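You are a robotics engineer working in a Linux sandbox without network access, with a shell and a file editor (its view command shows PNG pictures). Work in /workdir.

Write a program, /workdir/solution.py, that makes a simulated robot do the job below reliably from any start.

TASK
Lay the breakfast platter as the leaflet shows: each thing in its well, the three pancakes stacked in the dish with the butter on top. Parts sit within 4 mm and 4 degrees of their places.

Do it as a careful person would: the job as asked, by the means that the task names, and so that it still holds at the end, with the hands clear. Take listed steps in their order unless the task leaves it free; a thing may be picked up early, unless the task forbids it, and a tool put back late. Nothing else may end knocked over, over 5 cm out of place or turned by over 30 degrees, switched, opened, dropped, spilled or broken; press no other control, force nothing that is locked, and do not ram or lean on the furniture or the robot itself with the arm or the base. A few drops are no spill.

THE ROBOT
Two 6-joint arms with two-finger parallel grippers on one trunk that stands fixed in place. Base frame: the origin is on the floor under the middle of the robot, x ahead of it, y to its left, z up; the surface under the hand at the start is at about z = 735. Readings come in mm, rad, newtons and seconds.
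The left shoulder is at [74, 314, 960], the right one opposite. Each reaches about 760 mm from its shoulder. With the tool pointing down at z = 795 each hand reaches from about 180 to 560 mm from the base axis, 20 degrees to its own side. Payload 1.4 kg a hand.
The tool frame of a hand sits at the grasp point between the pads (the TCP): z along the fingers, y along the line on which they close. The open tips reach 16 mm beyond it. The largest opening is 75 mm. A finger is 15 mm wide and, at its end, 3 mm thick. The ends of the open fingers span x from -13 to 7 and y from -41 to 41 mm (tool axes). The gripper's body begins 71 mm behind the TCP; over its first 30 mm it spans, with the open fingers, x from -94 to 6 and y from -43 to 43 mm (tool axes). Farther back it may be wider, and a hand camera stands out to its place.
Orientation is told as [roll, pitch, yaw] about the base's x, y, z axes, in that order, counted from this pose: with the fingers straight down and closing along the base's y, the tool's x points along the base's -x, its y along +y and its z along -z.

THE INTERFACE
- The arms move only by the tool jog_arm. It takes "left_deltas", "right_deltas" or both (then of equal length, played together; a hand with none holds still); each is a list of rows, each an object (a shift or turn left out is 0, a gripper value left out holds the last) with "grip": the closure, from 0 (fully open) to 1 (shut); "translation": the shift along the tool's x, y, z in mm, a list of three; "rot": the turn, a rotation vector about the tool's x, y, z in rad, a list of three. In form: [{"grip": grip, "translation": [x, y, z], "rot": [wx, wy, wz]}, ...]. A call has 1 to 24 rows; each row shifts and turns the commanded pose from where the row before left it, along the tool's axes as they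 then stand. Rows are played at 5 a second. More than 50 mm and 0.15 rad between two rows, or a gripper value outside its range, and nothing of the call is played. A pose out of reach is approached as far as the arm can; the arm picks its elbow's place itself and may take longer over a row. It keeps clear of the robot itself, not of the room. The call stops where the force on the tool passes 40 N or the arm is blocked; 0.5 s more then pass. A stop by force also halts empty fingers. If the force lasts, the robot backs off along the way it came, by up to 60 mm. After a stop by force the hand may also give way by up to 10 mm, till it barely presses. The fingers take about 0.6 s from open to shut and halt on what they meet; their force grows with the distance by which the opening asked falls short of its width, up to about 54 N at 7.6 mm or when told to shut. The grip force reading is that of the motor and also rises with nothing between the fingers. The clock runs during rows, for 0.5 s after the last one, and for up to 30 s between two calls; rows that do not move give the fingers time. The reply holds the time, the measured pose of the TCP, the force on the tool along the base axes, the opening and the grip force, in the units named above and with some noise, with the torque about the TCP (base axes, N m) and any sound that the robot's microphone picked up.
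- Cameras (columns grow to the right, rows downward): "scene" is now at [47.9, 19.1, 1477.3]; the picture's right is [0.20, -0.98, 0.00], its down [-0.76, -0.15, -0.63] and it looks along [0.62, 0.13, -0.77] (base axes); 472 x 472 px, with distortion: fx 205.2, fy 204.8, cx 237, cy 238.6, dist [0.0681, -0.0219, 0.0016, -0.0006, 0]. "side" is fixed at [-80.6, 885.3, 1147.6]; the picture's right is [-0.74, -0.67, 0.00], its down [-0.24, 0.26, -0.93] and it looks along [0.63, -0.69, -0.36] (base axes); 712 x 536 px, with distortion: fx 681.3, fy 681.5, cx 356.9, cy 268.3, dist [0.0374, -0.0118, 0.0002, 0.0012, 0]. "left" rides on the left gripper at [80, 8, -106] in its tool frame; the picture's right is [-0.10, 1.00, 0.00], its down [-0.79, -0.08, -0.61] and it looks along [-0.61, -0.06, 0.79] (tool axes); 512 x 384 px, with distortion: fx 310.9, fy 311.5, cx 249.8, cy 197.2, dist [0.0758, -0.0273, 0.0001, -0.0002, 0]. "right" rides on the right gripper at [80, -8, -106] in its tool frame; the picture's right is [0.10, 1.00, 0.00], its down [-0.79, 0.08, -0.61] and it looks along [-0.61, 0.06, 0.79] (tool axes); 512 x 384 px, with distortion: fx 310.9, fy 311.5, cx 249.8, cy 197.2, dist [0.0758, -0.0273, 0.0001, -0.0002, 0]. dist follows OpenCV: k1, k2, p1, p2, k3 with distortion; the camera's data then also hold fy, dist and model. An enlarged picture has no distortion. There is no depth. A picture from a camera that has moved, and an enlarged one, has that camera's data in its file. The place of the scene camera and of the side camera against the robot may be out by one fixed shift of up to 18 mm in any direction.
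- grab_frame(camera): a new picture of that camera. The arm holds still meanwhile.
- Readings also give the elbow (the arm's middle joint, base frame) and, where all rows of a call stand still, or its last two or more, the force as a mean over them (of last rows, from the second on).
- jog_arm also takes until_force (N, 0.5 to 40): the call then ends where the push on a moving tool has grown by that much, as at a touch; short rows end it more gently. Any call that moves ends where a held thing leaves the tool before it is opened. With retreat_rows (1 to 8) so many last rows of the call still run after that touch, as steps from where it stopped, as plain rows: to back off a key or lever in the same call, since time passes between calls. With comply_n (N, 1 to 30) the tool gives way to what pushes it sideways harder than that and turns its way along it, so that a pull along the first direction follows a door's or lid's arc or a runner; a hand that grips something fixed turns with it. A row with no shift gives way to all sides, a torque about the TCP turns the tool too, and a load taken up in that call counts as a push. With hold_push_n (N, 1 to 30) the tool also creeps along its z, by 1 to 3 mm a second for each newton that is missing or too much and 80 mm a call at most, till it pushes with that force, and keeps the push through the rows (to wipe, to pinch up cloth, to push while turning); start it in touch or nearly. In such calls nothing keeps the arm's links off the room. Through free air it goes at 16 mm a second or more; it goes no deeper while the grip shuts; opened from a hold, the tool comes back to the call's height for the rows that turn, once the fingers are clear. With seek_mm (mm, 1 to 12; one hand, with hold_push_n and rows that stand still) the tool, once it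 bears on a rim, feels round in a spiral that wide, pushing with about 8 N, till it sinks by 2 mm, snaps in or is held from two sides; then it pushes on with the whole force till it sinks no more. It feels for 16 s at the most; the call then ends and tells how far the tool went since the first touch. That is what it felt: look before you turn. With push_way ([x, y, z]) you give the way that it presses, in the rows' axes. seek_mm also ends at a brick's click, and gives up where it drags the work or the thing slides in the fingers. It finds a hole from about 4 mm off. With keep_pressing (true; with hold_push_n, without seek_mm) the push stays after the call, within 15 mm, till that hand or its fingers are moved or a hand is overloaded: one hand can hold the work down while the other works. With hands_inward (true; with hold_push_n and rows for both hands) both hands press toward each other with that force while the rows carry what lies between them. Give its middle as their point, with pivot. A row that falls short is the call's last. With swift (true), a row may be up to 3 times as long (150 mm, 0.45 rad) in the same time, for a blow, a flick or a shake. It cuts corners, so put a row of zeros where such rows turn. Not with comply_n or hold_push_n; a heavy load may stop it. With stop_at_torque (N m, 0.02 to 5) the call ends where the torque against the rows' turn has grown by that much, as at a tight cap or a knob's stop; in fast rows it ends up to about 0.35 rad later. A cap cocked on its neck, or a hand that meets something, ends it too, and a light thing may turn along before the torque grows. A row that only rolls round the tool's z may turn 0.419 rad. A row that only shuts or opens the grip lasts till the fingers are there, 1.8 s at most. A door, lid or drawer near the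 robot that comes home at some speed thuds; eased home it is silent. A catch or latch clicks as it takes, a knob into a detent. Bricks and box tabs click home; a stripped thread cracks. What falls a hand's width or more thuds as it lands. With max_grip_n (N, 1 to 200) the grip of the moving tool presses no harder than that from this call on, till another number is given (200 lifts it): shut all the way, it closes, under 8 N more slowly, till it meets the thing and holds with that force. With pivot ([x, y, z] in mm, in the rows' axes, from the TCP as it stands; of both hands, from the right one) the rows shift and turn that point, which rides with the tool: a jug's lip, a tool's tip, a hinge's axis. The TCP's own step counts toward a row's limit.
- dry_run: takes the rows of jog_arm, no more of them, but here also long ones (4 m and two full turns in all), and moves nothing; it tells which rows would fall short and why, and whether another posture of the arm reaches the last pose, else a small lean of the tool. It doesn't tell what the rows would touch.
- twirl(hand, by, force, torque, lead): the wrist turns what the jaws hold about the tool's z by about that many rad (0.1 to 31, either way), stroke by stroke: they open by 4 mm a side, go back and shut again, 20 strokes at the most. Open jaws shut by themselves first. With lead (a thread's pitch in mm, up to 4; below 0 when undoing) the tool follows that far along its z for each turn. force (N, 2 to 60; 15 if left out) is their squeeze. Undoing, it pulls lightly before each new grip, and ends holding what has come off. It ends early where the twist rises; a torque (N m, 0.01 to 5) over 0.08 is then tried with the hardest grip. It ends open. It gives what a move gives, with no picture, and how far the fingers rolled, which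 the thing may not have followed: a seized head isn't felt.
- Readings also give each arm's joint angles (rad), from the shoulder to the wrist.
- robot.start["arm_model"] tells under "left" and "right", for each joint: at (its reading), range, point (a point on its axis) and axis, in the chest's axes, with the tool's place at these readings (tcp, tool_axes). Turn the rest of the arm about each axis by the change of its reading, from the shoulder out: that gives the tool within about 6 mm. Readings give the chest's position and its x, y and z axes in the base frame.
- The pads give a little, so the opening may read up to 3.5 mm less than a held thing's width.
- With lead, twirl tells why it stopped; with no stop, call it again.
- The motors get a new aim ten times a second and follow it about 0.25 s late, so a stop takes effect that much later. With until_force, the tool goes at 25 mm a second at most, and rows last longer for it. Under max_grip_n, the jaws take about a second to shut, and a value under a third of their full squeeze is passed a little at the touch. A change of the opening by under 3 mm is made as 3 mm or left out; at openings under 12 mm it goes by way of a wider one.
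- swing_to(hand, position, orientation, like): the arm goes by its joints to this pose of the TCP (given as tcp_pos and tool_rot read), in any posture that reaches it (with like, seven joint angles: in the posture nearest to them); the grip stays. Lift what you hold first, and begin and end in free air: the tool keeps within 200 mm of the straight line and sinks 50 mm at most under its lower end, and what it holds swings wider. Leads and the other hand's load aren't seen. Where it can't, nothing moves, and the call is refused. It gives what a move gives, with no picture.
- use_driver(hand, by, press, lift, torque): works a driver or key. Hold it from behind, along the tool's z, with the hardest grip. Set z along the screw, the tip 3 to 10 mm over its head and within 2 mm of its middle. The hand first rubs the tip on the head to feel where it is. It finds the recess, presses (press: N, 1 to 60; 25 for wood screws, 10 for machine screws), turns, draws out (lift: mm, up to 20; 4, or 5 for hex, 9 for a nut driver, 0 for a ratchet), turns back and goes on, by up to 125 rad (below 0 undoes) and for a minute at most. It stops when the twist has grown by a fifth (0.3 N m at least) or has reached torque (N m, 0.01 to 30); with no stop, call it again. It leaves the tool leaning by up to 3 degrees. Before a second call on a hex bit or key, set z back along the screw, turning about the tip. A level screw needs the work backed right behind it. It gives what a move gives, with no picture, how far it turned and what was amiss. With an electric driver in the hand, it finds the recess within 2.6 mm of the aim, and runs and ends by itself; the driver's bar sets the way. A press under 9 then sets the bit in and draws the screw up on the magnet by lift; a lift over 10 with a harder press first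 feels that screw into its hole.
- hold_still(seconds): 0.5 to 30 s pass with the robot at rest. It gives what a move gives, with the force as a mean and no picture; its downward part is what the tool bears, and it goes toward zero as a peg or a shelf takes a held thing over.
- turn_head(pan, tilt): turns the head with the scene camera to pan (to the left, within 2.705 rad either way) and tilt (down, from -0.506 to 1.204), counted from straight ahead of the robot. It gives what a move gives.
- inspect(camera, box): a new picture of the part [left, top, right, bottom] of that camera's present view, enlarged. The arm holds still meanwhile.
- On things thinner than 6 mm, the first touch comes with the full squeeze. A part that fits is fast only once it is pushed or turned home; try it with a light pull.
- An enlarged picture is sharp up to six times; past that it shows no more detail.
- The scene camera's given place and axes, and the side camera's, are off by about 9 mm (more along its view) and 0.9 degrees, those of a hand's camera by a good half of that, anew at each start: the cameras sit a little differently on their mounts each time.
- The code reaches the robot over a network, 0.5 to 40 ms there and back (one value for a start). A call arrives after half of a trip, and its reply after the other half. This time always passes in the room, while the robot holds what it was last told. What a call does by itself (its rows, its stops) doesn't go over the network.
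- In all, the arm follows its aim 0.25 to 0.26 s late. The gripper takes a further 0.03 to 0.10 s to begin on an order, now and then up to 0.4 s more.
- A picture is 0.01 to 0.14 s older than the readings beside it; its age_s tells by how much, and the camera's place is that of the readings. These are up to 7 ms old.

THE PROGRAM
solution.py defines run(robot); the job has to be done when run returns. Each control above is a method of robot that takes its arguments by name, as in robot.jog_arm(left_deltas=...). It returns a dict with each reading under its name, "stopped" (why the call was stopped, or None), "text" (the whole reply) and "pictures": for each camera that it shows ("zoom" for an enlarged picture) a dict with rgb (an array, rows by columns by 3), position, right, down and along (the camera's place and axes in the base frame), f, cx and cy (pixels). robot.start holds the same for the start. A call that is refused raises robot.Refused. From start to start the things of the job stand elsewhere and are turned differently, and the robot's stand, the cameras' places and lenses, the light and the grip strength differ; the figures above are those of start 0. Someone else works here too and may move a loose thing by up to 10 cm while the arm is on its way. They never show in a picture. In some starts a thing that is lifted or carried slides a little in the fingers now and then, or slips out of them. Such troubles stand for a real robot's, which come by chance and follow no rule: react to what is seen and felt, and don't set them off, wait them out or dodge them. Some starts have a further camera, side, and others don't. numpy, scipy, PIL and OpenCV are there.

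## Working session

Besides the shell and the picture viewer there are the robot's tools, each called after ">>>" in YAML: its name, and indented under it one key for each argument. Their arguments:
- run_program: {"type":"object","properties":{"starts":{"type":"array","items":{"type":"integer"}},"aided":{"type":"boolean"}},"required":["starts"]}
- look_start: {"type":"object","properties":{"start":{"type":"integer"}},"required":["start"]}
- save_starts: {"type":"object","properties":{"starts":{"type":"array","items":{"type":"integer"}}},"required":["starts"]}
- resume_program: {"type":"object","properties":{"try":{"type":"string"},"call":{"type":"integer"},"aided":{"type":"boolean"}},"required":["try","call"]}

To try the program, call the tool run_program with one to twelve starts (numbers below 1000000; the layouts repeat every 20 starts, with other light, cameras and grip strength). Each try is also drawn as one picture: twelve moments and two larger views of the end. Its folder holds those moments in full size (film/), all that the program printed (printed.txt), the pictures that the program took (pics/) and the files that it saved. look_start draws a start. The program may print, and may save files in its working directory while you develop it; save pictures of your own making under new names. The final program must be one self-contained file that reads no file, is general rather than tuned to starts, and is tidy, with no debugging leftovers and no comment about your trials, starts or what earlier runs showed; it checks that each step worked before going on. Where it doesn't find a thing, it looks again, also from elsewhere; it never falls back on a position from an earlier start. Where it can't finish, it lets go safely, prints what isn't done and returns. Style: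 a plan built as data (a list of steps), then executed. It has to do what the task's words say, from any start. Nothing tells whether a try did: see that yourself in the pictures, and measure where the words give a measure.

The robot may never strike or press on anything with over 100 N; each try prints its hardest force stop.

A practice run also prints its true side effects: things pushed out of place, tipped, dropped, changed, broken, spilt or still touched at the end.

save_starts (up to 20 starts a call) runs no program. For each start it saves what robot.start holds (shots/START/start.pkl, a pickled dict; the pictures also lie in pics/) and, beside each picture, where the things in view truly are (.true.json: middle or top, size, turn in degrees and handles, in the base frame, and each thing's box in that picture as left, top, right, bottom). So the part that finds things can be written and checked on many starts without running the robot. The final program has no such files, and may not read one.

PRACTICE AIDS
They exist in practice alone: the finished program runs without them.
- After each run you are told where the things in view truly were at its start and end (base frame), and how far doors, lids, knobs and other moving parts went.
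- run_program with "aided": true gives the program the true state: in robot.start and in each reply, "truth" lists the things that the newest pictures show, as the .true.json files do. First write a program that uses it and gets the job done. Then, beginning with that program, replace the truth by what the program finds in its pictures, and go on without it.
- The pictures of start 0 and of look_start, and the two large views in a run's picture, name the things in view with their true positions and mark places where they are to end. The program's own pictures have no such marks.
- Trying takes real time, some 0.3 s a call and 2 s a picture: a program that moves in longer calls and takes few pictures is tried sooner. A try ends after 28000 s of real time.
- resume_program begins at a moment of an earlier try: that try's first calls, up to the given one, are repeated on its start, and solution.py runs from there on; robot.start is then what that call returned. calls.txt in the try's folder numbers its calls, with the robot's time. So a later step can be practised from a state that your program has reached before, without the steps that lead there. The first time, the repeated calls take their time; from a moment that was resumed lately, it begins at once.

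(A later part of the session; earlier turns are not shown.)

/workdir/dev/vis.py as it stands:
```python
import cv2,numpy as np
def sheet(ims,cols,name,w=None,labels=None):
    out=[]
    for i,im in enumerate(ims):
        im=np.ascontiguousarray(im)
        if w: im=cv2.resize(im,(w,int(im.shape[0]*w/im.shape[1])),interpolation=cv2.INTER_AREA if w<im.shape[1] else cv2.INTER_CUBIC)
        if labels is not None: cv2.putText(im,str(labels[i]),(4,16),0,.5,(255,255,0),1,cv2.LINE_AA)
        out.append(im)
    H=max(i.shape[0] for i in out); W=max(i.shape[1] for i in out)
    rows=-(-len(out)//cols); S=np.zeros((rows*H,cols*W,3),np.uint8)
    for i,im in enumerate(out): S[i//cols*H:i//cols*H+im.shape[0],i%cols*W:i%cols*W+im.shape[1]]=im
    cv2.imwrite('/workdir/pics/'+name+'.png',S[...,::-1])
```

```bash
cd /workdir && cat dev/src/a_geometry.py dev/src/b_shapes.py dev/src/d_vision.py dev/src/e_platter.py
```

```text
"""Lay the breakfast platter as its leaflet shows.

The platter serves as a calibration target for the head camera and for both arms. Each thing is
found by its colour, measured by fitting its outline, carried (by way of a resting place where one
grasp cannot do it), set down, and measured again. Lengths are in mm, angles in rad.
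"""
from dataclasses import dataclass, field, replace

import cv2
import numpy as np
from scipy.spatial.transform import Rotation

# ---------------------------------------------------------------- geometry

UP = np.array([0., 0., 1.])
DOWN = np.diag([-1., 1., -1.])      # tool axes with the fingers pointing down
DEG = np.pi / 180


class Trouble(Exception):
    """A step did not go as planned; the scene has to be looked at again."""


def turn(vector):
    return cv2.Rodrigues(np.array(vector, float))[0]


def rot_x(a):
    c, s = np.cos(a), np.sin(a)
    return np.array([[1, 0, 0], [0, c, -s], [0, s, c]])


def rot_y(a):
    c, s = np.cos(a), np.sin(a)
    return np.array([[c, 0, s], [0, 1, 0], [-s, 0, c]])


def rot_z(a):
    c, s = np.cos(a), np.sin(a)
    return np.array([[c, -s, 0], [s, c, 0], [0, 0, 1]])


def turn_of(R):
    return Rotation.from_matrix(R[..., :3, :3]).as_rotvec()


def pose(R=np.eye(3), p=(0, 0, 0)):
    T = np.eye(4)
    T[:3, :3], T[:3, 3] = R, p
    return T


def inverse(T):
    return pose(T[:3, :3].T, -T[:3, :3].T @ T[:3, 3])


def apply(T, points):
    return points @ np.swapaxes(T[..., :3, :3], -1, -2) + (T[:3, 3] if T.ndim == 2 else T[..., None, :3, 3])


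def shifted(T, by):
    T = T.copy()
    T[..., :3, 3] += by
    return T


def twisted(T, x, about):
    """T moved by x[:3] and turned by x[3:] about a point, along the world's axes."""
    R = turn(x[3:])
    return pose(R, about - R @ about + x[:3]) @ T


def twist_between(A, B, about):
    """The x for which twisted(A, x, about) is B."""
    D = B @ inverse(A)
    return np.r_[apply(D, about) - about, turn_of(D)]


def unit(v):
    return v / (np.linalg.norm(v, axis=-1, keepdims=True) + 1e-12)


def aligning(a, b):
    """The smallest rotation that takes direction a to direction b."""
    axis = np.cross(a, b)
    return turn(unit(axis + (1e-9, 0, 0)) * np.arctan2(np.linalg.norm(axis), np.dot(a, b)))


def angle_between(A, B):
    return np.arccos(np.clip(((A[..., :3, :3] * B[..., :3, :3]).sum((-1, -2)) - 1) / 2, -1, 1))


def heading(T):
    return np.arctan2(T[1, 0], T[0, 0])


def wrap(a, period=2 * np.pi):
    return (a + period / 2) % period - period / 2


def around(n):
    return np.arange(n) * 2 * np.pi / n


# ---------------------------------------------------------------- shapes of the things

def lathe(profile, sides=40):
    """Rings and their colours for a turned part; profile rows are (radius, z, colour up to the next row)."""
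    a = around(sides)
    return ([np.c_[r * np.cos(a), r * np.sin(a), z + 0 * a] for r, z, _ in profile], [row[2] for row in profile])


def bar(x0, x1, width, z0, z1, colour, bevel=0., y=0.):
    """Rings for a bar along x with rounded edges."""
    a = np.repeat(around(4), 3) + np.tile([0, np.pi / 4, np.pi / 2], 4)
    corner = np.sign(np.repeat(np.c_[np.cos(around(4) + .8), np.sin(around(4) + .8)], 3, 0))
    half, bevel = np.array([width, z1 - z0]) / 2, max(bevel, .05)

    def ring(x, radius, scale=1):
        return np.c_[x + 0 * a, (corner * (half - bevel) + radius * np.c_[np.cos(a), np.sin(a)]) * scale + (y, (z0 + z1) / 2)]
    rings = [ring(x0, 0, 0), ring(x0, .01), ring(x0 + .3 * bevel, .7 * bevel), ring(x0 + bevel, bevel),
             ring(x1 - bevel, bevel), ring(x1 - .3 * bevel, .7 * bevel), ring(x1, .01), ring(x1, 0, 0)]
    return rings, [colour] * 8


def ellipsoid(centre, radii, colour):
    rings, colours = lathe([(np.sin(a), -np.cos(a), colour) for a in np.linspace(0, np.pi, 9)], 20)
    return [ring * radii + centre for ring in rings], colours


def tube(path, radius, colour):
    """Rings for a round rod along a path of (x, z) points."""
    path = np.insert(np.array(path, float), 1, 0, axis=1)
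    normals = np.cross((0, 1, 0), unit(np.gradient(path, axis=0)))
    a = around(8)[:, None]
    return [p + radius * (np.cos(a) * n + np.sin(a) * (0, 1, 0)) for p, n in zip(path, normals)], [colour] * len(path)


class Shape:
    """A coloured triangle mesh with its origin half way up, and the edges that show in a picture."""

    def __init__(self, *parts, creases=()):
        vertices, faces, colours = [], [], []
        for rings, ring_colours in parts:
            n, first = len(rings[0]), len(vertices)
            vertices += list(np.vstack(rings))
            for i, colour in enumerate(ring_colours[:-1]):
                for j in range(n):
                    a, b = first + i * n + j, first + i * n + (j + 1) % n
                    faces += [(a, b, b + n), (a, b + n, a + n)]
                    colours += [colour] * 2
        V = np.array(vertices)
        self.height = np.ptp(V[:, 2])
        self.vertices = V = V - UP * (V[:, 2].min() + self.height / 2)
        self.radius = np.linalg.norm(V, axis=1).max()
        faces = np.array(faces)
        normals = np.cross(V[faces[:, 1]] - V[faces[:, 0]], V[faces[:, 2]] - V[faces[:, 0]])
        area = np.linalg.norm(normals, axis=1) / 2
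        real = area > 1e-7
        self.faces, self.normals, self.colours, area = faces[real], unit(normals[real]), np.array(colours)[real], area[real]
        sides = {}
        for f, face in enumerate(self.faces.tolist()):
            for k in range(3):
                sides.setdefault(tuple(sorted((face[k], face[k - 1]))), []).append(f)
        table = np.array([edge + tuple(pair) for edge, pair in sides.items() if len(pair) == 2])
        self.edges, self.beside = table[:, :2], table[:, 2:]
        ring_of = self.edges // len(parts[0][0][0])
        self.creased = (ring_of[:, 0] == ring_of[:, 1]) & np.isin(ring_of[:, 0], creases)
        count = int(min(area.sum(), 40000))
        picked = np.searchsorted(np.cumsum(area), (np.arange(count) + .5) * area.sum() / count)
        rng = np.random.default_rng(0)
        self.point_face = picked = rng.permutation(picked)
        self.points = np.einsum('nk,nkd->nd', rng.dirichlet((1, 1, 1), count), V[self.faces[picked]])


# ---------------------------------------------------------------- pictures and outline fitting

TONE_AXES = np.array([[.3, .55, .15], [.7, -1.3, .6], [.5, .5, -1]], np.float32).T     # lightness, pinkness, yellowness
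CONTRAST = np.array([1, 2, 1.8], np.float32)                                           # their weights in an edge


def sample(image, uv):
    flat = uv.astype(np.float32).reshape(len(uv), -1, 2)
    values = cv2.remap(image, flat[..., 0], flat[..., 1], cv2.INTER_LINEAR, borderMode=cv2.BORDER_REPLICATE)
    return values.reshape(uv.shape[:-1] + image.shape[2:])


class View:
    """A picture with its lens. `told` is the camera's pose as read, `pose` the best estimate of it."""

    def __init__(self, picture, camera):
        self.camera, self.rgb = camera, picture['rgb']
        self.focal = np.array([picture['f'], picture.get('fy', picture['f'])], float)
        self.centre = np.array([picture['cx'], picture['cy']], float)
        self.lens = np.array(picture['dist'], float) if picture.get('dist') is not None else None
        self.size = np.array(self.rgb.shape[1::-1])
        u, _, vt = np.linalg.svd(np.stack([picture['right'], picture['down'], picture['along']], 1))
        self.told = self.pose = pose(u @ vt, picture['position'])
        self.slack = 1.         # how far the whole view may be off
        self.blockers = []      # triangles that hide what lies behind them
        self.taken = None       # pixels whose edges belong to something else
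        log = np.log(cv2.GaussianBlur(self.rgb.astype(np.float32), (0, 0), .7) + 10)
        self.tone = log @ TONE_AXES

    def project(self, points):
        d = (points - self.pose[:3, 3]) @ self.pose[:3, :3]
        x = np.clip(d[..., :2] / np.maximum(d[..., 2:], 1e-3), -3, 3)
        if self.lens is not None:
            k1, k2, p1, p2 = self.lens[:4]
            a, b = x[..., 0], x[..., 1]
            r2 = np.minimum(a * a + b * b, 2.5)
            g = 1 + k1 * r2 + k2 * r2 * r2
            x = np.stack([a * g + 2 * p1 * a * b + p2 * (r2 + 2 * a * a), b * g + p1 * (r2 + 2 * b * b) + 2 * p2 * a * b], -1)
        return x * self.focal + self.centre

    def rays(self, uv):
        x = (np.asarray(uv, float) - self.centre) / self.focal
        if self.lens is not None:
            x = cv2.undistortPoints(x.reshape(-1, 1, 2), np.eye(3), self.lens).reshape(x.shape)
        return np.concatenate([x, np.ones(x.shape[:-1] + (1,))], -1) @ self.pose[:3, :3].T

    def on_plane(self, uv, z):
        d = self.rays(uv)
        return self.pose[:3, 3] + d * (z - self.pose[2, 3]) / np.minimum(d[..., 2:], -1e-3)

    def mm_per_pixel(self, points):
        return np.maximum((points - self.pose[:3, 3]) @ self.pose[:3, 2], 20) / self.focal[0]

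    def contains(self, uv, margin=3):
        return ((uv > margin) & (uv < self.size - 1 - margin)).all(-1)

    def sees(self, points, triangles=(), skin=1.):
        """Which points lie in the picture with no triangle in front of them."""
        eye = self.pose[:3, 3]
        seen = self.contains(self.project(points))
        d = (points - eye).astype(np.float32)
        reach = 1 - skin / np.linalg.norm(d, axis=1, keepdims=True)
        for corners in triangles:
            a, b, c = (corners - eye).astype(np.float32).transpose(1, 0, 2)
            ab, bc, ca = np.cross(a, b), np.cross(b, c), np.cross(c, a)
            volume = (a * bc).sum(1)
            front, todo = volume < 0, np.flatnonzero(seen)
            u, v, w = d[todo] @ ab[front].T, d[todo] @ bc[front].T, d[todo] @ ca[front].T
            seen[todo] = ~((u <= 0) & (v <= 0) & (w <= 0) & ((u + v + w) * reach[todo] < volume[front])).any(1)
        return seen


def outline(shape, T, view, hiding=(), count=160):
    """Points on the shape's visible edges, their directions, and the share of all that is in sight."""
    eye = apply(inverse(T), view.pose[:3, 3])
    facing = (((eye - shape.vertices[shape.faces[:, 0]]) * shape.normals).sum(1) > 0)[shape.beside]
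    chosen = np.flatnonzero((facing[:, 0] != facing[:, 1]) | (shape.creased & facing[:, 0]))
    a, b = shape.vertices[shape.edges[chosen]].transpose(1, 0, 2)
    length = np.linalg.norm(np.cross(b - a, unit(a - eye)), axis=1)
    run = np.cumsum(length)
    at = (np.arange(count) + .5) * run[-1] / count
    k = np.searchsorted(run, at)
    t = (run[k] - at) / length[k]
    points, along = apply(T, b[k] + t[:, None] * (a - b)[k]), unit((b - a)[k]) @ T[:3, :3].T
    inward = unit(np.cross(along, points - view.pose[:3, 3])) * np.where(facing[chosen[k], 0], 1, -1)[:, None]
    own = [apply(T, shape.vertices)[shape.faces]]
    seen = view.sees(points + .1 * inward, own, 2.5) | view.sees(points - .1 * inward, own, 2.5)
    in_picture = view.contains(view.project(points))
    whole = seen.sum() + .8 * (~in_picture).sum()
    seen[seen] = view.sees(points[seen], hiding)
    return points[seen], along[seen], seen.sum() / max(whole, 1)


def find_edges(view, points, along, reach, darker=None):
    """Search across each model edge for the picture's edge, within about `reach` mm.

    Returns the direction of the search, how far the edge lies that way, and its clearness from 0 to 1.
    With `darker`, only an edge counts that is darker toward that side.
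    """
    across = unit(np.cross(along, points - view.pose[:3, 3]))
    if darker is not None:
        across *= -np.sign((across * darker).sum(1, keepdims=True))
    uv = view.project(points)
    step = view.project(points + .1 * across) - uv
    scale = np.linalg.norm(step, axis=1) / .1 + 1e-6
    tangent = unit(view.project(points + .1 * along) - uv)
    span = np.maximum(reach * scale, 1.5)
    pitch = np.maximum(span / 12, .5)
    s = np.arange(-16, 17) * pitch[:, None]
    line = uv[:, None] + s[..., None] * unit(step)[:, None]
    profile = sum(sample(view.tone, line + k * tangent[:, None]) for k in (-1.5, 0, 1.5)) / 3
    change, s = profile[:, 2:] - profile[:, :-2], s[:, 1:-1]
    strength = change[..., 0] if darker is not None else np.linalg.norm(change * CONTRAST, axis=-1)
    peak = np.pad((strength[:, 1:-1] >= strength[:, :-2]) & (strength[:, 1:-1] > strength[:, 2:]), ((0, 0), (1, 1)))
    merit = peak * np.sqrt(np.maximum(strength, 0)) * np.exp(-.5 * (s / span[:, None]) ** 2)
    i, k = np.arange(len(uv)), np.clip(merit.argmax(1), 1, s.shape[1] - 2)
    a, b, c = strength[i, k - 1], strength[i, k], strength[i, k + 1]
    offset = s[i, k] + pitch * np.clip(.5 * (a - c) / np.minimum(a - 2 * b + c, -1e-6), -1, 1)
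    uv = uv + offset[:, None] * unit(step)
    clear = np.clip((b - .012) / .04, 0, 1) * (merit.max(1) > 0) * view.contains(uv)
    if view.taken is not None and darker is None:
        clear *= sample(view.taken, uv) == 0
    return across, offset / scale, clear


@dataclass
class Fit:
    pose: np.ndarray
    information: np.ndarray     # inverse covariance of a twist about the pose's origin
    match: list                 # for each view, the share of the edges in sight that were found
    sight: list                 # for each view, the share of the edges that are in sight
    closeness: float            # 1 if every edge lies exactly on the picture's
    grade: float = 0.           # of a thing: outline and colours together, 0 to 1
    merit: float = 0.           # the same, with credit for closeness


def fit_edges(T, views, edges_of, reaches, prior=None):
    """Move T until the model's edges lie on those of the pictures.

    edges_of(T, view) gives (points, directions, share in sight, darker side);
    prior(T) gives weighted rows (A, b) of further equations A x = b for the twist x.
    """
    shifts = np.zeros((len(views), 3))
    for reach in reaches:
        about, terms, sight = T[:3, 3], [], []
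        for view, shift in zip(views, shifts):
            points, along, share, darker = edges_of(shifted(T, shift), view)
            sight.append(share)
            if len(points) < 6:
                terms.append((np.zeros((1, 6)), np.zeros(1), np.zeros(1), np.ones(1)))
                continue
            across, offset, clear = find_edges(view, points, along, reach, darker)
            J = np.c_[across, np.cross(points - shift - about, across)]
            terms.append((J, offset + across @ shift, clear, view.mm_per_pixel(points)))
        A, b = prior(T) if prior else (np.zeros((0, 6)), np.zeros(0))
        x = np.zeros(6)
        for softness in (1, .5, .3, .3):
            H, g, parts = A.T @ A + np.diag([.003] * 3 + [4.] * 3), A.T @ b, []
            for view, shift, (J, offset, clear, pixel) in zip(views, shifts, terms):
                miss = (offset - J @ x - J[:, :3] @ shift) / (softness * reach + .3 * pixel)
                weighted = J.T * (clear / (1 + miss ** 2) ** 2 / (.3 + .1 * reach + pixel) ** 2)
                Hv, gv = weighted @ J, weighted @ offset
                K = np.linalg.inv(Hv[:3, :3] + np.eye(3) / view.slack ** 2 * (len(views) > 1 or prior is not None or 1e6))
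                H, g = H + Hv - Hv[:, :3] @ K @ Hv[:3], g + gv - Hv[:, :3] @ K @ gv[:3]
                parts.append((K, Hv, gv))
            x = np.linalg.solve(H, g)
            shifts = np.array([K @ (gv[:3] - Hv[:3] @ x) for K, Hv, gv in parts])
        T = twisted(T, x, about)
    misses = [(np.abs(offset - J @ x - J[:, :3] @ shift) / (.45 + .7 * pixel), clear)
              for shift, (J, offset, clear, pixel) in zip(shifts, terms)]
    closeness = np.mean([np.mean(clear / (1 + 16 * miss ** 2)) for miss, clear in misses])
    return Fit(T, H, [np.mean(clear * (miss < 1)) for miss, clear in misses], sight, closeness)


def pull_toward(T, goal, mm, rad):
    """Equations that keep T near a goal."""
    weights = np.repeat([1 / mm, 1 / rad], 3)
    return np.diag(weights), weights * twist_between(T, goal, T[:3, 3])


# ---------------------------------------------------------------- the platter

TABLE, BOARD_TOP, PLATTER_TOP, WELL_DEPTH = 735., 743., 750., 5.
PLATTER_HALF, BOARD_HALF = np.array([115., 180.]), np.array([165., 120.])
ROUND_WELLS = {'dish': (-40, 0, 56), 'pot': (74, 40, 24), 'cruet': (74, -42, 22),
               'egg cup': (62, -135, 21), 'cup': (-62, -140, 25)}                                  # x, y, radius
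SLOTS = {'napkin': (-20, 146, 67, 14), 'fork': (-28, 93, 78, 11.5), 'spoon': (-28, -88, 78, 11.5)}  # x, y, half sizes


def rectangle_edges(x, y, a, b, corner, step=7):
    """Points along a rectangle's sides, and the outward normals there."""
    u, v = (np.linspace(corner - half, half - corner, max(3, int(2 * (half - corner) / step))) for half in (a, b))
    rows = [(x + t, y + s * b, 0, s) for t in u for s in (-1, 1)] + [(x + s * a, y + t, s, 0) for t in v for s in (-1, 1)]
    return np.array(rows, float)


def platter_edges():
    """The edges of the platter's top, and the direction of the darker side of each."""
    rows = [rectangle_edges(0, 0, *PLATTER_HALF, 22, 10)]
    rows += [rectangle_edges(*slot, 4) * (1, 1, -1, -1) for slot in SLOTS.values()]
    for x, y, r in ROUND_WELLS.values():
        a = around(int(r * 1.2))
        rows.append(np.c_[x + r * np.cos(a), y + r * np.sin(a), -np.cos(a), -np.sin(a)])
    rows = np.vstack(rows)
    return np.insert(rows[:, :2], 2, 0, axis=1), np.insert(rows[:, 2:], 2, 0, axis=1)


PLATTER_EDGES = platter_edges()


def wooden(tone):
    return (tone[..., 1] > -.14) & (tone[..., 2] > .24)


def plan_view(view, image, z, centre, half, step):
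    """The picture laid out on a level plane: rows along x, columns along y. Also tells which cells it covers."""
    x, y = (c + np.arange(-h, h + 1e-6, step) for c, h in zip(centre, half))
    points = np.stack(np.broadcast_arrays(x[:, None], y, z), -1)
    uv = view.project(points)
    return sample(image, uv), view.contains(uv), points


def search_platter(view, guess, spread, twist):
    """The level pose, within `spread` mm and `twist` rad of the guess, at which the platter's edges show best."""
    step, size = 2., 230
    tone, covered, _ = plan_view(view, view.tone, guess[2, 3], guess[:2, 3], (size + spread,) * 2, step)
    usable = cv2.erode((wooden(tone) & covered).astype(np.uint8), np.ones((3, 3)))
    slope = np.stack(np.gradient(tone[..., 0]), -1) * usable[..., None]
    steep = np.linalg.norm(slope, axis=-1, keepdims=True)
    slope = cv2.GaussianBlur(slope * np.clip((steep - .015) / .04, 0, 1) / (steep + 1e-6), (0, 0), 1.3)
    best = (-np.inf,)
    for yaw in heading(guess) + np.arange(-twist, twist + 1e-6, 1.5 * DEG):
        points, darker = (p @ rot_z(yaw).T for p in PLATTER_EDGES)
        cells = np.round((points[:, :2] + size) / step).astype(int)
        template = np.zeros((int(2 * size / step) + 1,) * 2 + (2,), np.float32)
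        template[cells[:, 0], cells[:, 1]] = -darker[:, :2]
        _, score, _, (j, i) = cv2.minMaxLoc(cv2.matchTemplate(slope.astype(np.float32), template, cv2.TM_CCORR))
        if score > best[0]:
            best = (score, pose(rot_z(yaw), guess[:3, 3] + (i * step - spread, j * step - spread, 0)))
    return best[1]


def fit_platter(view, T, reaches, hiding=(), prior=None):
    def edges_of(T, view):
        points, darker = apply(T, PLATTER_EDGES[0]), PLATTER_EDGES[1] @ T[:3, :3].T
        seen = view.sees(points, hiding)
        for side in (-2.5, 2.5):
            seen &= wooden(sample(view.tone, view.project(points + side * darker)))
        return points[seen], np.cross(darker[seen], T[:3, 2]), seen.mean(), darker[seen]
    return fit_edges(T, [view], edges_of, reaches, prior)


def mosaic(tiles):
    """One large view from enlarged pictures that were all taken from the same place."""
    first = tiles[0]
    R = aligning(first.told[:3, 2], unit(sum(tile.rays(tile.size / 2) for tile in tiles))) @ first.told[:3, :3]
    corners = np.vstack([tile.rays(np.array([(0, 0), (1, 0), (0, 1), (1, 1)]) * tile.size) for tile in tiles]) @ R
    focal = min(tile.focal[0] for tile in tiles)
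    corners = corners[:, :2] / corners[:, 2:] * focal
    low, size = corners.min(0), np.ptp(corners, axis=0).astype(int)
    grid = np.dstack(np.meshgrid(np.arange(size[0]) + low[0], np.arange(size[1]) + low[1], [focal]))
    points = (first.told[:3, 3] + grid @ R.T).astype(np.float32)
    total, weight = np.zeros(grid.shape, np.float32), np.full(grid.shape[:2] + (1,), 1e-6, np.float32)
    for tile in tiles:
        uv = tile.project(points)
        inside = np.clip(np.minimum(uv, tile.size - 1 - uv).min(-1, keepdims=True), 0, 20)
        total, weight = total + inside * sample(tile.rgb, uv), weight + inside
    return View(dict(rgb=total / weight, f=focal, cx=-low[0], cy=-low[1], position=first.told[:3, 3],
                     right=R[:, 0], down=R[:, 1], along=R[:, 2]), first.camera)
```

```bash
cd /workdir && ls runs/017_start1 && cat dev/hook.py dev/snap.py dev/show.py dev/load.py && grep -v "^cal\|^  free\|^  seat" runs/017_start18/log.txt | cut -c1-200 | head -150
```

```text
calls.pkl
calls.txt
film
film.png
log.txt
pics
printed.txt
snaps.pkl
solution.py


# ---- dev hook
import pickle, time, traceback, sys
np.set_printoptions(precision=1, suppress=True, linewidth=220)
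CALLS = []; LINES = []; REPLAY = False
def fmt(a):
    if isinstance(a, Thing): return a.kind
    if isinstance(a, Fit): return 'p%s z%s g%.2f m%s s%s' % (a.pose[:3, 3], np.array2string(a.pose[:3, 2], precision=2), a.grade, ','.join('%.2f' % x for x in a.match), ','.join('%.2f' % x for x in a.sight))
    if isinstance(a, (float, np.floating)): return '%.2f' % a
    if isinstance(a, tuple): return ' '.join(map(fmt, a))
    return str(a)
def log(*a): LINES.append('[%d] ' % len(CALLS) + ' '.join(map(fmt, a)))
_print = print
def print(*a): log('PRINT', *a); _print(*a)
class Spy:
    def __init__(s, robot): s.r = robot; s.start = robot.start; s.Refused = robot.Refused
    def __getattr__(s, name):
        def call(**k):
            try: r = getattr(s.r, name)(**k)
            except s.r.Refused as e: CALLS.append((name, k, {'refused': str(e)})); raise
            d = dict(r); d['pictures'] = {c: dict(p, rgb=cv2.imencode('.png', np.ascontiguousarray(p['rgb']))[1]) for c, p in (r.get('pictures') or {}).items()}
            CALLS.append((name, k, d)); return r
        return call
_run = run
def run(robot):
    t0 = time.time()
    try: _run(Spy(robot))
    except Exception: log(traceback.format_exc()); _print(traceback.format_exc()[-900:])
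    log('end', 'real %.0f' % (time.time() - t0))
    if not REPLAY:
        pickle.dump((dict(robot.start), CALLS), open('calls.pkl', 'wb')); open('log.txt', 'w').write('\n'.join(LINES) + '\n')

# ---- dev snapshots
import zlib
SNAPS = []
_vinit = View.__init__
def _vi(s, p, c): _vinit(s, p, c); s.idx = len(CALLS)
View.__init__ = _vi
import io
class _P(pickle.Pickler):
    def persistent_id(s, o):
        if isinstance(o, Spy): return ('robot',)
        if isinstance(o, View): return ('view', id(o), o.idx, o.camera, o.pose, o.slack, o.blockers)
        if isinstance(o, type) and o.__name__ in ('Job', 'Arm', 'ArmModel', 'World', 'Thing', 'Step', 'Move', 'Fit'): return ('class', o.__name__)
def _wrap(cls, name):
    f = getattr(cls, name)
    def g(s, *a, **k):
        b = io.BytesIO(); _P(b).dump((s, a, k)); SNAPS.append((len(CALLS), name, zlib.compress(b.getvalue(), 1)))
        return f(s, *a, **k)
    setattr(cls, name, g)
for _n in ('measure', 'measure_held', 'spot', 'anchor', 'pick', 'put', 'review', 'inspect'):
    if hasattr(Job, _n): _wrap(Job, _n)
_run2 = run
def run(robot):
    try: _run2(robot)
    finally:
        if not REPLAY: pickle.dump(SNAPS, open('snaps.pkl', 'wb'))
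"""python show.py RUN a b : compact list of calls"""
import sys,pickle,glob,numpy as np,re
np.set_printoptions(precision=1,suppress=True,linewidth=200)
st,calls=pickle.load(open(glob.glob(f'/workdir/runs/{sys.argv[1]}*')[0]+'/calls.pkl','rb'))
hand='left'
for i in range(int(sys.argv[2]),int(sys.argv[3])+1):
    n,k,r=calls[i-1]
    if n in('grab_frame','inspect'): print(i,n,k); continue
    hand=k.get('hand') or ('left' if 'left_deltas' in k else 'right'); rows=k.get(hand+'_deltas',[])
    o={a:(np.round(b,2).tolist() if not isinstance(b,str) else b) for a,b in k.items() if 'deltas' not in a and a not in('like','position','orientation')}
    if 'refused' in r: print(i,n,'REFUSED',r['refused']); continue
    extra=[l for l in r['text'].split('\n') if not re.match(r'(time|left_|right_|chest|head)',l)]
    print(i,n[:5],hand[0],len(rows),[round(x['grip'],2) for x in rows if 'grip' in x],o or '','t%.1f'%r['time'],np.array(r[hand+'_tcp_pos']),'F',np.array(r[hand+'_contact_force']),'op',r[hand+'_opening'],r[hand+'_finger_force'],' '.join(extra)[:260])
"""state(run, call, name) -> (job, args) as they were when that method was entered"""
import sys,pickle,glob,zlib,io,cv2,numpy as np,functools
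sys.path.insert(0,'/workdir/dev')
import sol
from sol import *
import vis
np.set_printoptions(precision=2,suppress=True,linewidth=220)
def rundir(run): return glob.glob(f'/workdir/runs/{run}*' if '_' not in run else f'/workdir/runs/{run.replace("_","_start")}')[0]
@functools.lru_cache(4)
def data(run): d=rundir(run); return pickle.load(open(d+'/calls.pkl','rb')),pickle.load(open(d+'/snaps.pkl','rb'))
def pic(run,i):
    p=list(data(run)[0][1][i-1][2]['pictures'].values())[0]; return dict(p,rgb=cv2.imdecode(p['rgb'],1))
@functools.lru_cache(30)
def rawview(run,i,cam):
    if cam=='scene' : return mosaic([View(pic(run,j),'scene') for j in range(i-5,i+1)])
    return View(pic(run,i),cam)
def unpack(run,blob):
    import copy; seen={}
    class U(pickle.Unpickler):
        def persistent_load(s,p):
            if p[0]=='robot': return None
            if p[0]=='class': return getattr(sol,p[1])
            if p[1] not in seen:
                v=copy.copy(rawview(run,p[2],p[3])); v.idx=p[2]; v.pose,v.slack,v.blockers=p[4:7]; seen[p[1]]=v
            return seen[p[1]]
    s,a,k=U(io.BytesIO(zlib.decompress(blob))).load(); return s,a
def state(run,call,name,nth=0): return unpack(run,[b for i,n,b in data(run)[1] if i==call and n==name][nth])
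def states(run,name): return [(i,functools.partial(unpack,run,b)) for i,n,b in data(run)[1] if n==name]
def crop(view,items,centre=None,half=70,size=320,hiding=()):
    """enlarged crop with outlines: items = [(shape,T,colour)]"""
    c=items[0][1][:3,3] if centre is None else centre
    uv=view.project(c); r=half/view.mm_per_pixel(c); k=size/(2*r)
    im=cv2.warpAffine(np.ascontiguousarray(view.rgb).astype(np.uint8),np.array([[k,0,size/2-k*uv[0]],[0,k,size/2-k*uv[1]]]),(size,size),flags=cv2.INTER_CUBIC)
    for shape,T,col in items:
        pts=outline(shape,T,view,hiding or view.blockers,120)[0]
        for p in (view.project(pts)-uv)*k+size/2: cv2.circle(im,(int(p[0]*4),int(p[1]*4)),4,col,-1,cv2.LINE_AA,2)
    return im
def fmt(a):
    if isinstance(a,Thing): return a.kind
    if isinstance(a,Fit): return 'p%s z%s g%.2f m%s s%s c%.2f'%(a.pose[:3,3].round(1),a.pose[:3,2],a.grade,np.array(a.match),np.array(a.sight),a.closeness)
    if isinstance(a,(float,np.floating)): return '%.2f'%a
    if isinstance(a,tuple): return ' '.join(map(fmt,a))
    return str(a)
def verbose(): sol.log=lambda *a: print(*map(fmt,a))
[9] spot dish [534.9 369.4 756.8] 0.96
[9] spot cup [ 535.8 -273.4  772.5] 0.74
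[9] spot napkin [ 330.1 -256.6  759.2] 0.70
[9] spot pot [ 493.4 -467.9  761.8] 0.86
[9] spot lid [ 357.9 -437.5  756.5] 1.00
[9] spot egg cup [398.8 214.9 762. ] 0.87
[9] spot pancake [399.4 396.2 755.1] 0.93
[9] spot pancake [305.2 285.4 755.1] 0.94
[9] spot pancake [292.3 451.5 753.5] 0.92
[9] spot butter [249.5 215.4 751. ] 1.00
[9] spot spoon [ 333.6 -373.4  750.9] 0.92
[9] spot fork [ 331.5 -317.4  750.8] 0.96
[9] spot cruet [ 517.9 -359.3  787.9] 0.72
[9] spot egg [403.9 140.2 774.4] 1.00
[12] cal left [-12.9 -20.6  -1.2]
[15] cal left [ 8.6 -4.   3.9]
[17] cal left [-0.2  0.6  0.5]
[20] cal left [ 1.2  0.5 -0.1]
[22] cal left [-1.3  0.4 -1.2]
[24] cal left [-0.3  0.3  0.2]
[28] cal left [-0.5  0.5 -0.5]
[31] cal left [ 0.3 -0.5 -0.1]
[34] cal left [ 0.5  0.7 -0.1]
[36] cal left [0.7 0.6 0. ]
[41] cal right [ -7.7 -15.3   0. ]
[44] cal right [ 6.2 -4.7  2.2]
[48] cal right [-3.7 -1.9 -2. ]
[52] cal right [ 1.1 -1.   0.4]
[56] cal right [-0.7  0.5  0.9]
[59] cal right [ 0.9  0.6 -0.1]
[62] cal right [-0.3 -0.1 -0.3]
[64] cal right [0.3 0.5 0.5]
[66] cal right [-0.   0.1 -0.3]
[68] cal right [ 0.   0.4 -0.1]
[71] measure dish p[535.3 371.6 757.3] z[-0.01 -0.    1.  ] g0.97 m0.95,1.00 s1.00,0.89
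[85] pick dish left 0.12 True tilt 6.13 open 25.60 miss [ 0.1 -0.4  1.1] opening 3.60 58.20
[88] anchor [ 0.2 -0.9  0.3] [ 0. -0. -0.] 0.87 0.23
[88] held dish p[377.8   2.1 774.6] z[ 0.03 -0.05  1.  ] g0.89 m0.89 s0.56 [-4.   0.5 -0.1] [-0.3  0.2  0.2]
[93] above [-0.4  0.6 -0.4]
[100] down [ 1.  -1.  -1.3]
[102] opened 16 [-0.  -0.2 -0. ]
[105] anchor [-0.1  0.2 -0.4] [-0.   0.   0.1] 0.92 0.41
[105]   free p[381.2  -4.6 758.8] z[-0.03  0.03  1.  ] g0.75 m0.75 s0.90
[105]   seat p[383.2  -5.9 758.7] z[-0.  0.  1.] g0.96 m0.96 s0.89
[105] measure dish p[383.2  -5.9 758.7] z[-0.  0.  1.] g0.96 m0.96 s0.89
[105] error dish [-0.4  1.1  0.2] 0.36
[107] measure pancake p[305.5 286.  754.7] z[ 0.01 -0.01  1.  ] g0.92 m0.93,0.91 s1.00,1.00
[116] pick pancake left -1.06 True tilt 0.76 open 78.00 miss [ 0.9  0.8 -0.8] opening 47.60 5.60
[119] anchor [-1.4 -1.4  0.3] [ 0.1 -0.  -0.2] 0.98 0.28
[119] held pancake p[379.3  -9.9 793.6] z[-0.    0.02  1.  ] g0.70 m0.73 s0.69 [-3.6 -1.1  4.7] [ 0.2 -1.6  0.1]
[122] above [ 0.5  0.  -0.3]
[128] down [-0.3  0.1  0.1]
[130] opened 16 [ 0.1 -0.1 -0. ]
[133] anchor [ 1.6  2.4 -0.5] [-0.   0.1  0.3] 0.97 0.32
[133]   free p[383.9  -2.3 766.6] z[ 0.01 -0.01  1.  ] g0.86 m0.86 s1.00
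[133]   seat p[383.9  -2.2 766.8] z[ 0. -0.  1.] g0.82 m0.82 s1.00
[133] measure pancake p[383.9  -2.2 766.8] z[ 0. -0.  1.] g0.82 m0.82 s1.00
[133] error pancake [ 0.3  4.7 -0.1] 0.02
[135] anchor [-0.4  0.1 -0.2] [-0.   0.   0.1] 0.95 0.44
[135]   free p[382.5  -3.5 765.6] z[ 0.   -0.01  1.  ] g0.86 m0.80,0.91 s0.97,1.00
[135]   seat p[382.3  -3.4 766.6] z[ 0. -0.  1.] g0.85 m0.81,0.89 s1.00,1.00
[135] measure pancake p[382.3  -3.4 766.6] z[ 0. -0.  1.] g0.85 m0.81,0.89 s1.00,1.00
[141] pick pancake left -1.08 True tilt 0.05 open 78.00 miss [-1.1 -0.1  0.5] opening 49.60 3.70
[144] anchor [-0.6  0.3  0.1] [-0.   0.1 -0. ] 0.96 0.36
[144] held pancake p[386.6  -5.1 795.5] z[ 0.01 -0.01  1.  ] g0.40 m0.69 s0.74 [-1.5  1.4  3.9] [-0.7  0.9 -0.1]
[154] above [ 1.3 -0.7  2.8]
[156] down [0.6 0.1 0.2]
[158] opened 16 [ 0.1 -0.1  0.1]
[161] anchor [ 0.5 -0.1 -0.4] [-0.   0.   0.1] 0.96 0.48
[161]   free p[382.4  -8.6 766.2] z[ 0.   -0.01  1.  ] g0.91 m0.91 s1.00
[161]   seat p[382.3  -8.5 766.7] z[ 0. -0.  1.] g0.90 m0.90 s1.00
[161] measure pancake p[382.3  -8.5 766.7] z[ 0. -0.  1.] g0.90 m0.90 s1.00
[161] error pancake [-1.3 -1.5 -0.2] 0.03
[164] measure pancake p[399.5 397.4 754.9] z[0.01 0.01 1.  ] g0.93 m0.92,0.95 s1.00,1.00
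[174] pick pancake left -1.18 True tilt 0.74 open 78.00 miss [-0.6 -0.6 -1. ] opening 50.00 2.80
[179] anchor [-0.3 -0.6 -0.1] [-0.  0.  0.] 0.96 0.26
[179] held pancake p[379.7  -5.7 820.7] z[0.06 0.04 1.  ] g0.73 m0.73 s0.75 [-0.9 -0.2  2.2] [-0.5 -3.8 -0.1]
[182] above [-0.5 -0.2  0.3]
[188] down [-0.3  0.5 -0.5]
[190] opened 16 [-0.1 -0.7  0.1]
[193] anchor [ 0.4  0.3 -0.1] [ 0. -0. -0.] 0.98 0.31
[193]   free p[386.4  -5.8 793. ] z[-0.07 -0.07  1.  ] g0.72 m0.72 s1.00
[193]   seat p[384.5  -7.4 791. ] z[0. 0. 1.] g0.72 m0.72 s1.00
[193] measure pancake p[384.5  -7.4 791. ] z[0. 0. 1.] g0.72 m0.72 s1.00
[193] error pancake [ 0.9 -0.5  0.1] 0.01
[196] measure pancake p[291.7 452.2 754.1] z[-0.02  0.28  0.96] g0.90 m0.90,0.91 s1.00,1.00
[207] pick pancake left -1.03 True tilt 9.30 open 78.00 miss [-0.2 -0.   0.9] opening 50.80 3.10
[212] anchor [-0.4 -0.2 -0.1] [-0. -0. -0.] 0.98 0.27
[212] held pancake p[378.5  -6.9 840. ] z[0.32 0.23 0.92] g0.77 m0.77 s0.78 [-3.1 -0.8  7.5] [  0.2 -23.2  -0. ]
[214] anchor [ 0.1 -0.8  0.2] [-0.   0.  -0.1] 0.98 0.38
[214] held pancake p[376.2 -10.5 838.6] z[-0.21 -0.16  0.97] g0.64 m0.76 s0.73 [-8.2 -0.4  4.1] [ 0.4 16.   0.1]
[216] anchor [ 0.1  0.  -0.3] [-0.  0.  0.] 0.98 0.32
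[216] held pancake p[382.4  -3.7 843.2] z[-0.   -0.02  1.  ] g0.80 m0.80 s0.72 [ 0.3 -0.1 -0.6] [0.1 0.4 0.1]
[222] above [ 0.5  0.  -0.2]
[229] down [-0.1  0.1 -0.7]
[231] opened 16 [-0.1  0.1 -0.2]
[234] anchor [0.7 0.4 0.2] [-0. -0. -0.] 0.96 0.38
[234] measure pancake p[392.2  -4.4 822.6] z[0.16 0.13 0.98] g0.53 m0.53 s1.00
[234] error pancake [8.6 2.6 7.7] 11.93
[237] anchor [-0.3 -0.   0. ] [0.  0.  0.1] 0.99 0.51
[237] measure pancake p[393.8  -1.4 814.5] z[ 0.04 -0.03  1.  ] g0.74 m0.66,0.83 s1.00,1.00
[244] pick pancake left -0.72 True tilt 2.94 open 78.00 miss [-0.9  0.6 -0.2] opening 49.60 3.80
[247] anchor [-0.5  0.3  0.1] [0. 0. 0.] 0.97 0.29
[247] held pancake p[384.9  -5.2 844.4] z[0.   0.02 1.  ] g0.49 m0.63 s0.75 [-0.2  1.2  2.8] [-0.1 -1.3  0. ]
[257] above [-0.4  1.1  0.1]
[264] down [-1.   0.6 -1.5]
[266] opened 16 [ 0.3 -0.3 -0.1]
[269] anchor [-0.4 -0.4  0.3] [ 0.  -0.  -0.1] 0.97 0.38
[269]   free p[383.8  -6.1 815.7] z[0.04 0.01 1.  ] g0.74 m0.74 s1.00
[269]   seat p[384.2  -5.9 814.7] z[ 0. -0.  1.] g0.77 m0.77 s1.00
[269] measure pancake p[384.2  -5.9 814.7] z[ 0. -0.  1.] g0.77 m0.77 s1.00
[269] error pancake [ 0.7  1.1 -0.2] 0.03
[271] measure butter p[249.4 215.4 750.5] z[-0.01  0.02  1.  ] g1.00 m1.00,1.00 s1.00,1.00
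[279] pick butter left -1.08 True tilt 1.26 open 44.20 miss [-0.4  1.   0.7] opening 20.40 5.70
[282] anchor [-0.9 -0.3 -0. ] [0. 0. 0.] 0.97 0.35
[282] held butter p[382.5 -14.1 869.4] z[-0.01  0.44  0.9 ] g0.50 m0.50 s0.40 [-8.1  0.  -1.6] [ -0.  -25.6  -0. ]
[282] cannot put butter
[284] held butter p[238.8 222.1 783.8] z[-0.18  0.48  0.86] g1.00 m1.00 s0.59 [ 8.5 -0.7  5.5] [  0.1 -29.4  -0.1]
[284] cannot put butter
[286] held butter p[253.1 209.  788.8] z[-0.05  0.09  0.99] g0.90 m0.90 s0.61 [ 0.4  0.2 -0.2] [ 0.2 -2.5 -0.2]
[286] cannot put butter
[296] above [ -8.3  13.5 -25.3]
[303] down [ -7.4  13.5 -26.7]
[305] opened 6 [-1.4  0.1  0.4]
[308] measure butter p[232.  177.4 746.1] z[ 0.36 -0.93  0.  ] g1.00 m1.00 s1.00
[308] error butter [-151.6  184.3  -88.4] 91.66
[308] PRINT butter: no way to move the butter
[310] PRINT butter: no way to move the butter
[312] PRINT butter: no way to move the butter
[314] PRINT butter: no way to move the butter
[316] PRINT butter: no way to move the butter
[318] PRINT butter: no way to move the butter
[324] measure egg cup p[398.9 215.1 761.8] z[-0. -0.  1.] g0.88 m0.87,0.89 s1.00,0.91
[336] pick egg cup right 0.57 True tilt 35.07 open 64.00 miss [1.3 1.5 2.7] opening 40.00 28.00
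[339] anchor [-0.2  1.6 -0.2] [-0.1  0.  -0. ] 0.83 0.24
[339] held egg cup p[ 482.4 -147.2  788.3] z[ 0.04 -0.01  1.  ] g0.87 m0.87 s0.93 [ 1.2  0.7 -0.7] [-1.2 -0.5  0.8]
[349] above [ 0.1  0.6 -0.1]
[356] down [-0.8  0.7 -1.4]
[358] opened 16 [ 0.1 -0.4 -0.1]
[361] anchor [-0.  -0.1 -0.4] [-0. -0.  0.] 0.91 0.29
[361]   free p[ 487.4 -141.6  765.1] z[ 0.01 -0.01  1.  ] g0.80 m0.80 s1.00
[361]   seat p[ 488.  -140.6  764.1] z[-0. -0.  1.] g0.88 m0.88 s1.00
[361] measure egg cup p[ 488.  -140.6  764.1] z[-0. -0.  1.] g0.88 m0.88 s1.00
[361] error egg cup [ 0.5 -0.2  0.1] 0.27
[363] measure cruet p[ 517.  -359.5  787.6] z[0. 0. 1.] g0.77 m0.71,0.84 s1.00,1.00
[368] pick cruet right -1.12 True tilt 0.17 open 63.60 miss [ 0.6  0.4 -1.2] opening 41.20 28.40
[371] anchor [ 0.8  0.1 -0.1] [ 0.1 -0.1 -0.1] 0.92 0.18
[371] held cruet p[493.6 -46.6 813.1] z[ 0.02 -0.01  1.  ] g0.78 m0.78 s0.79 [0.9 0.4 1. ] [-0.1  1.   0. ]
[376] above [-0.3  0.2  0.5]
[379] down [ 1.3 -0.3 -0.3]
```

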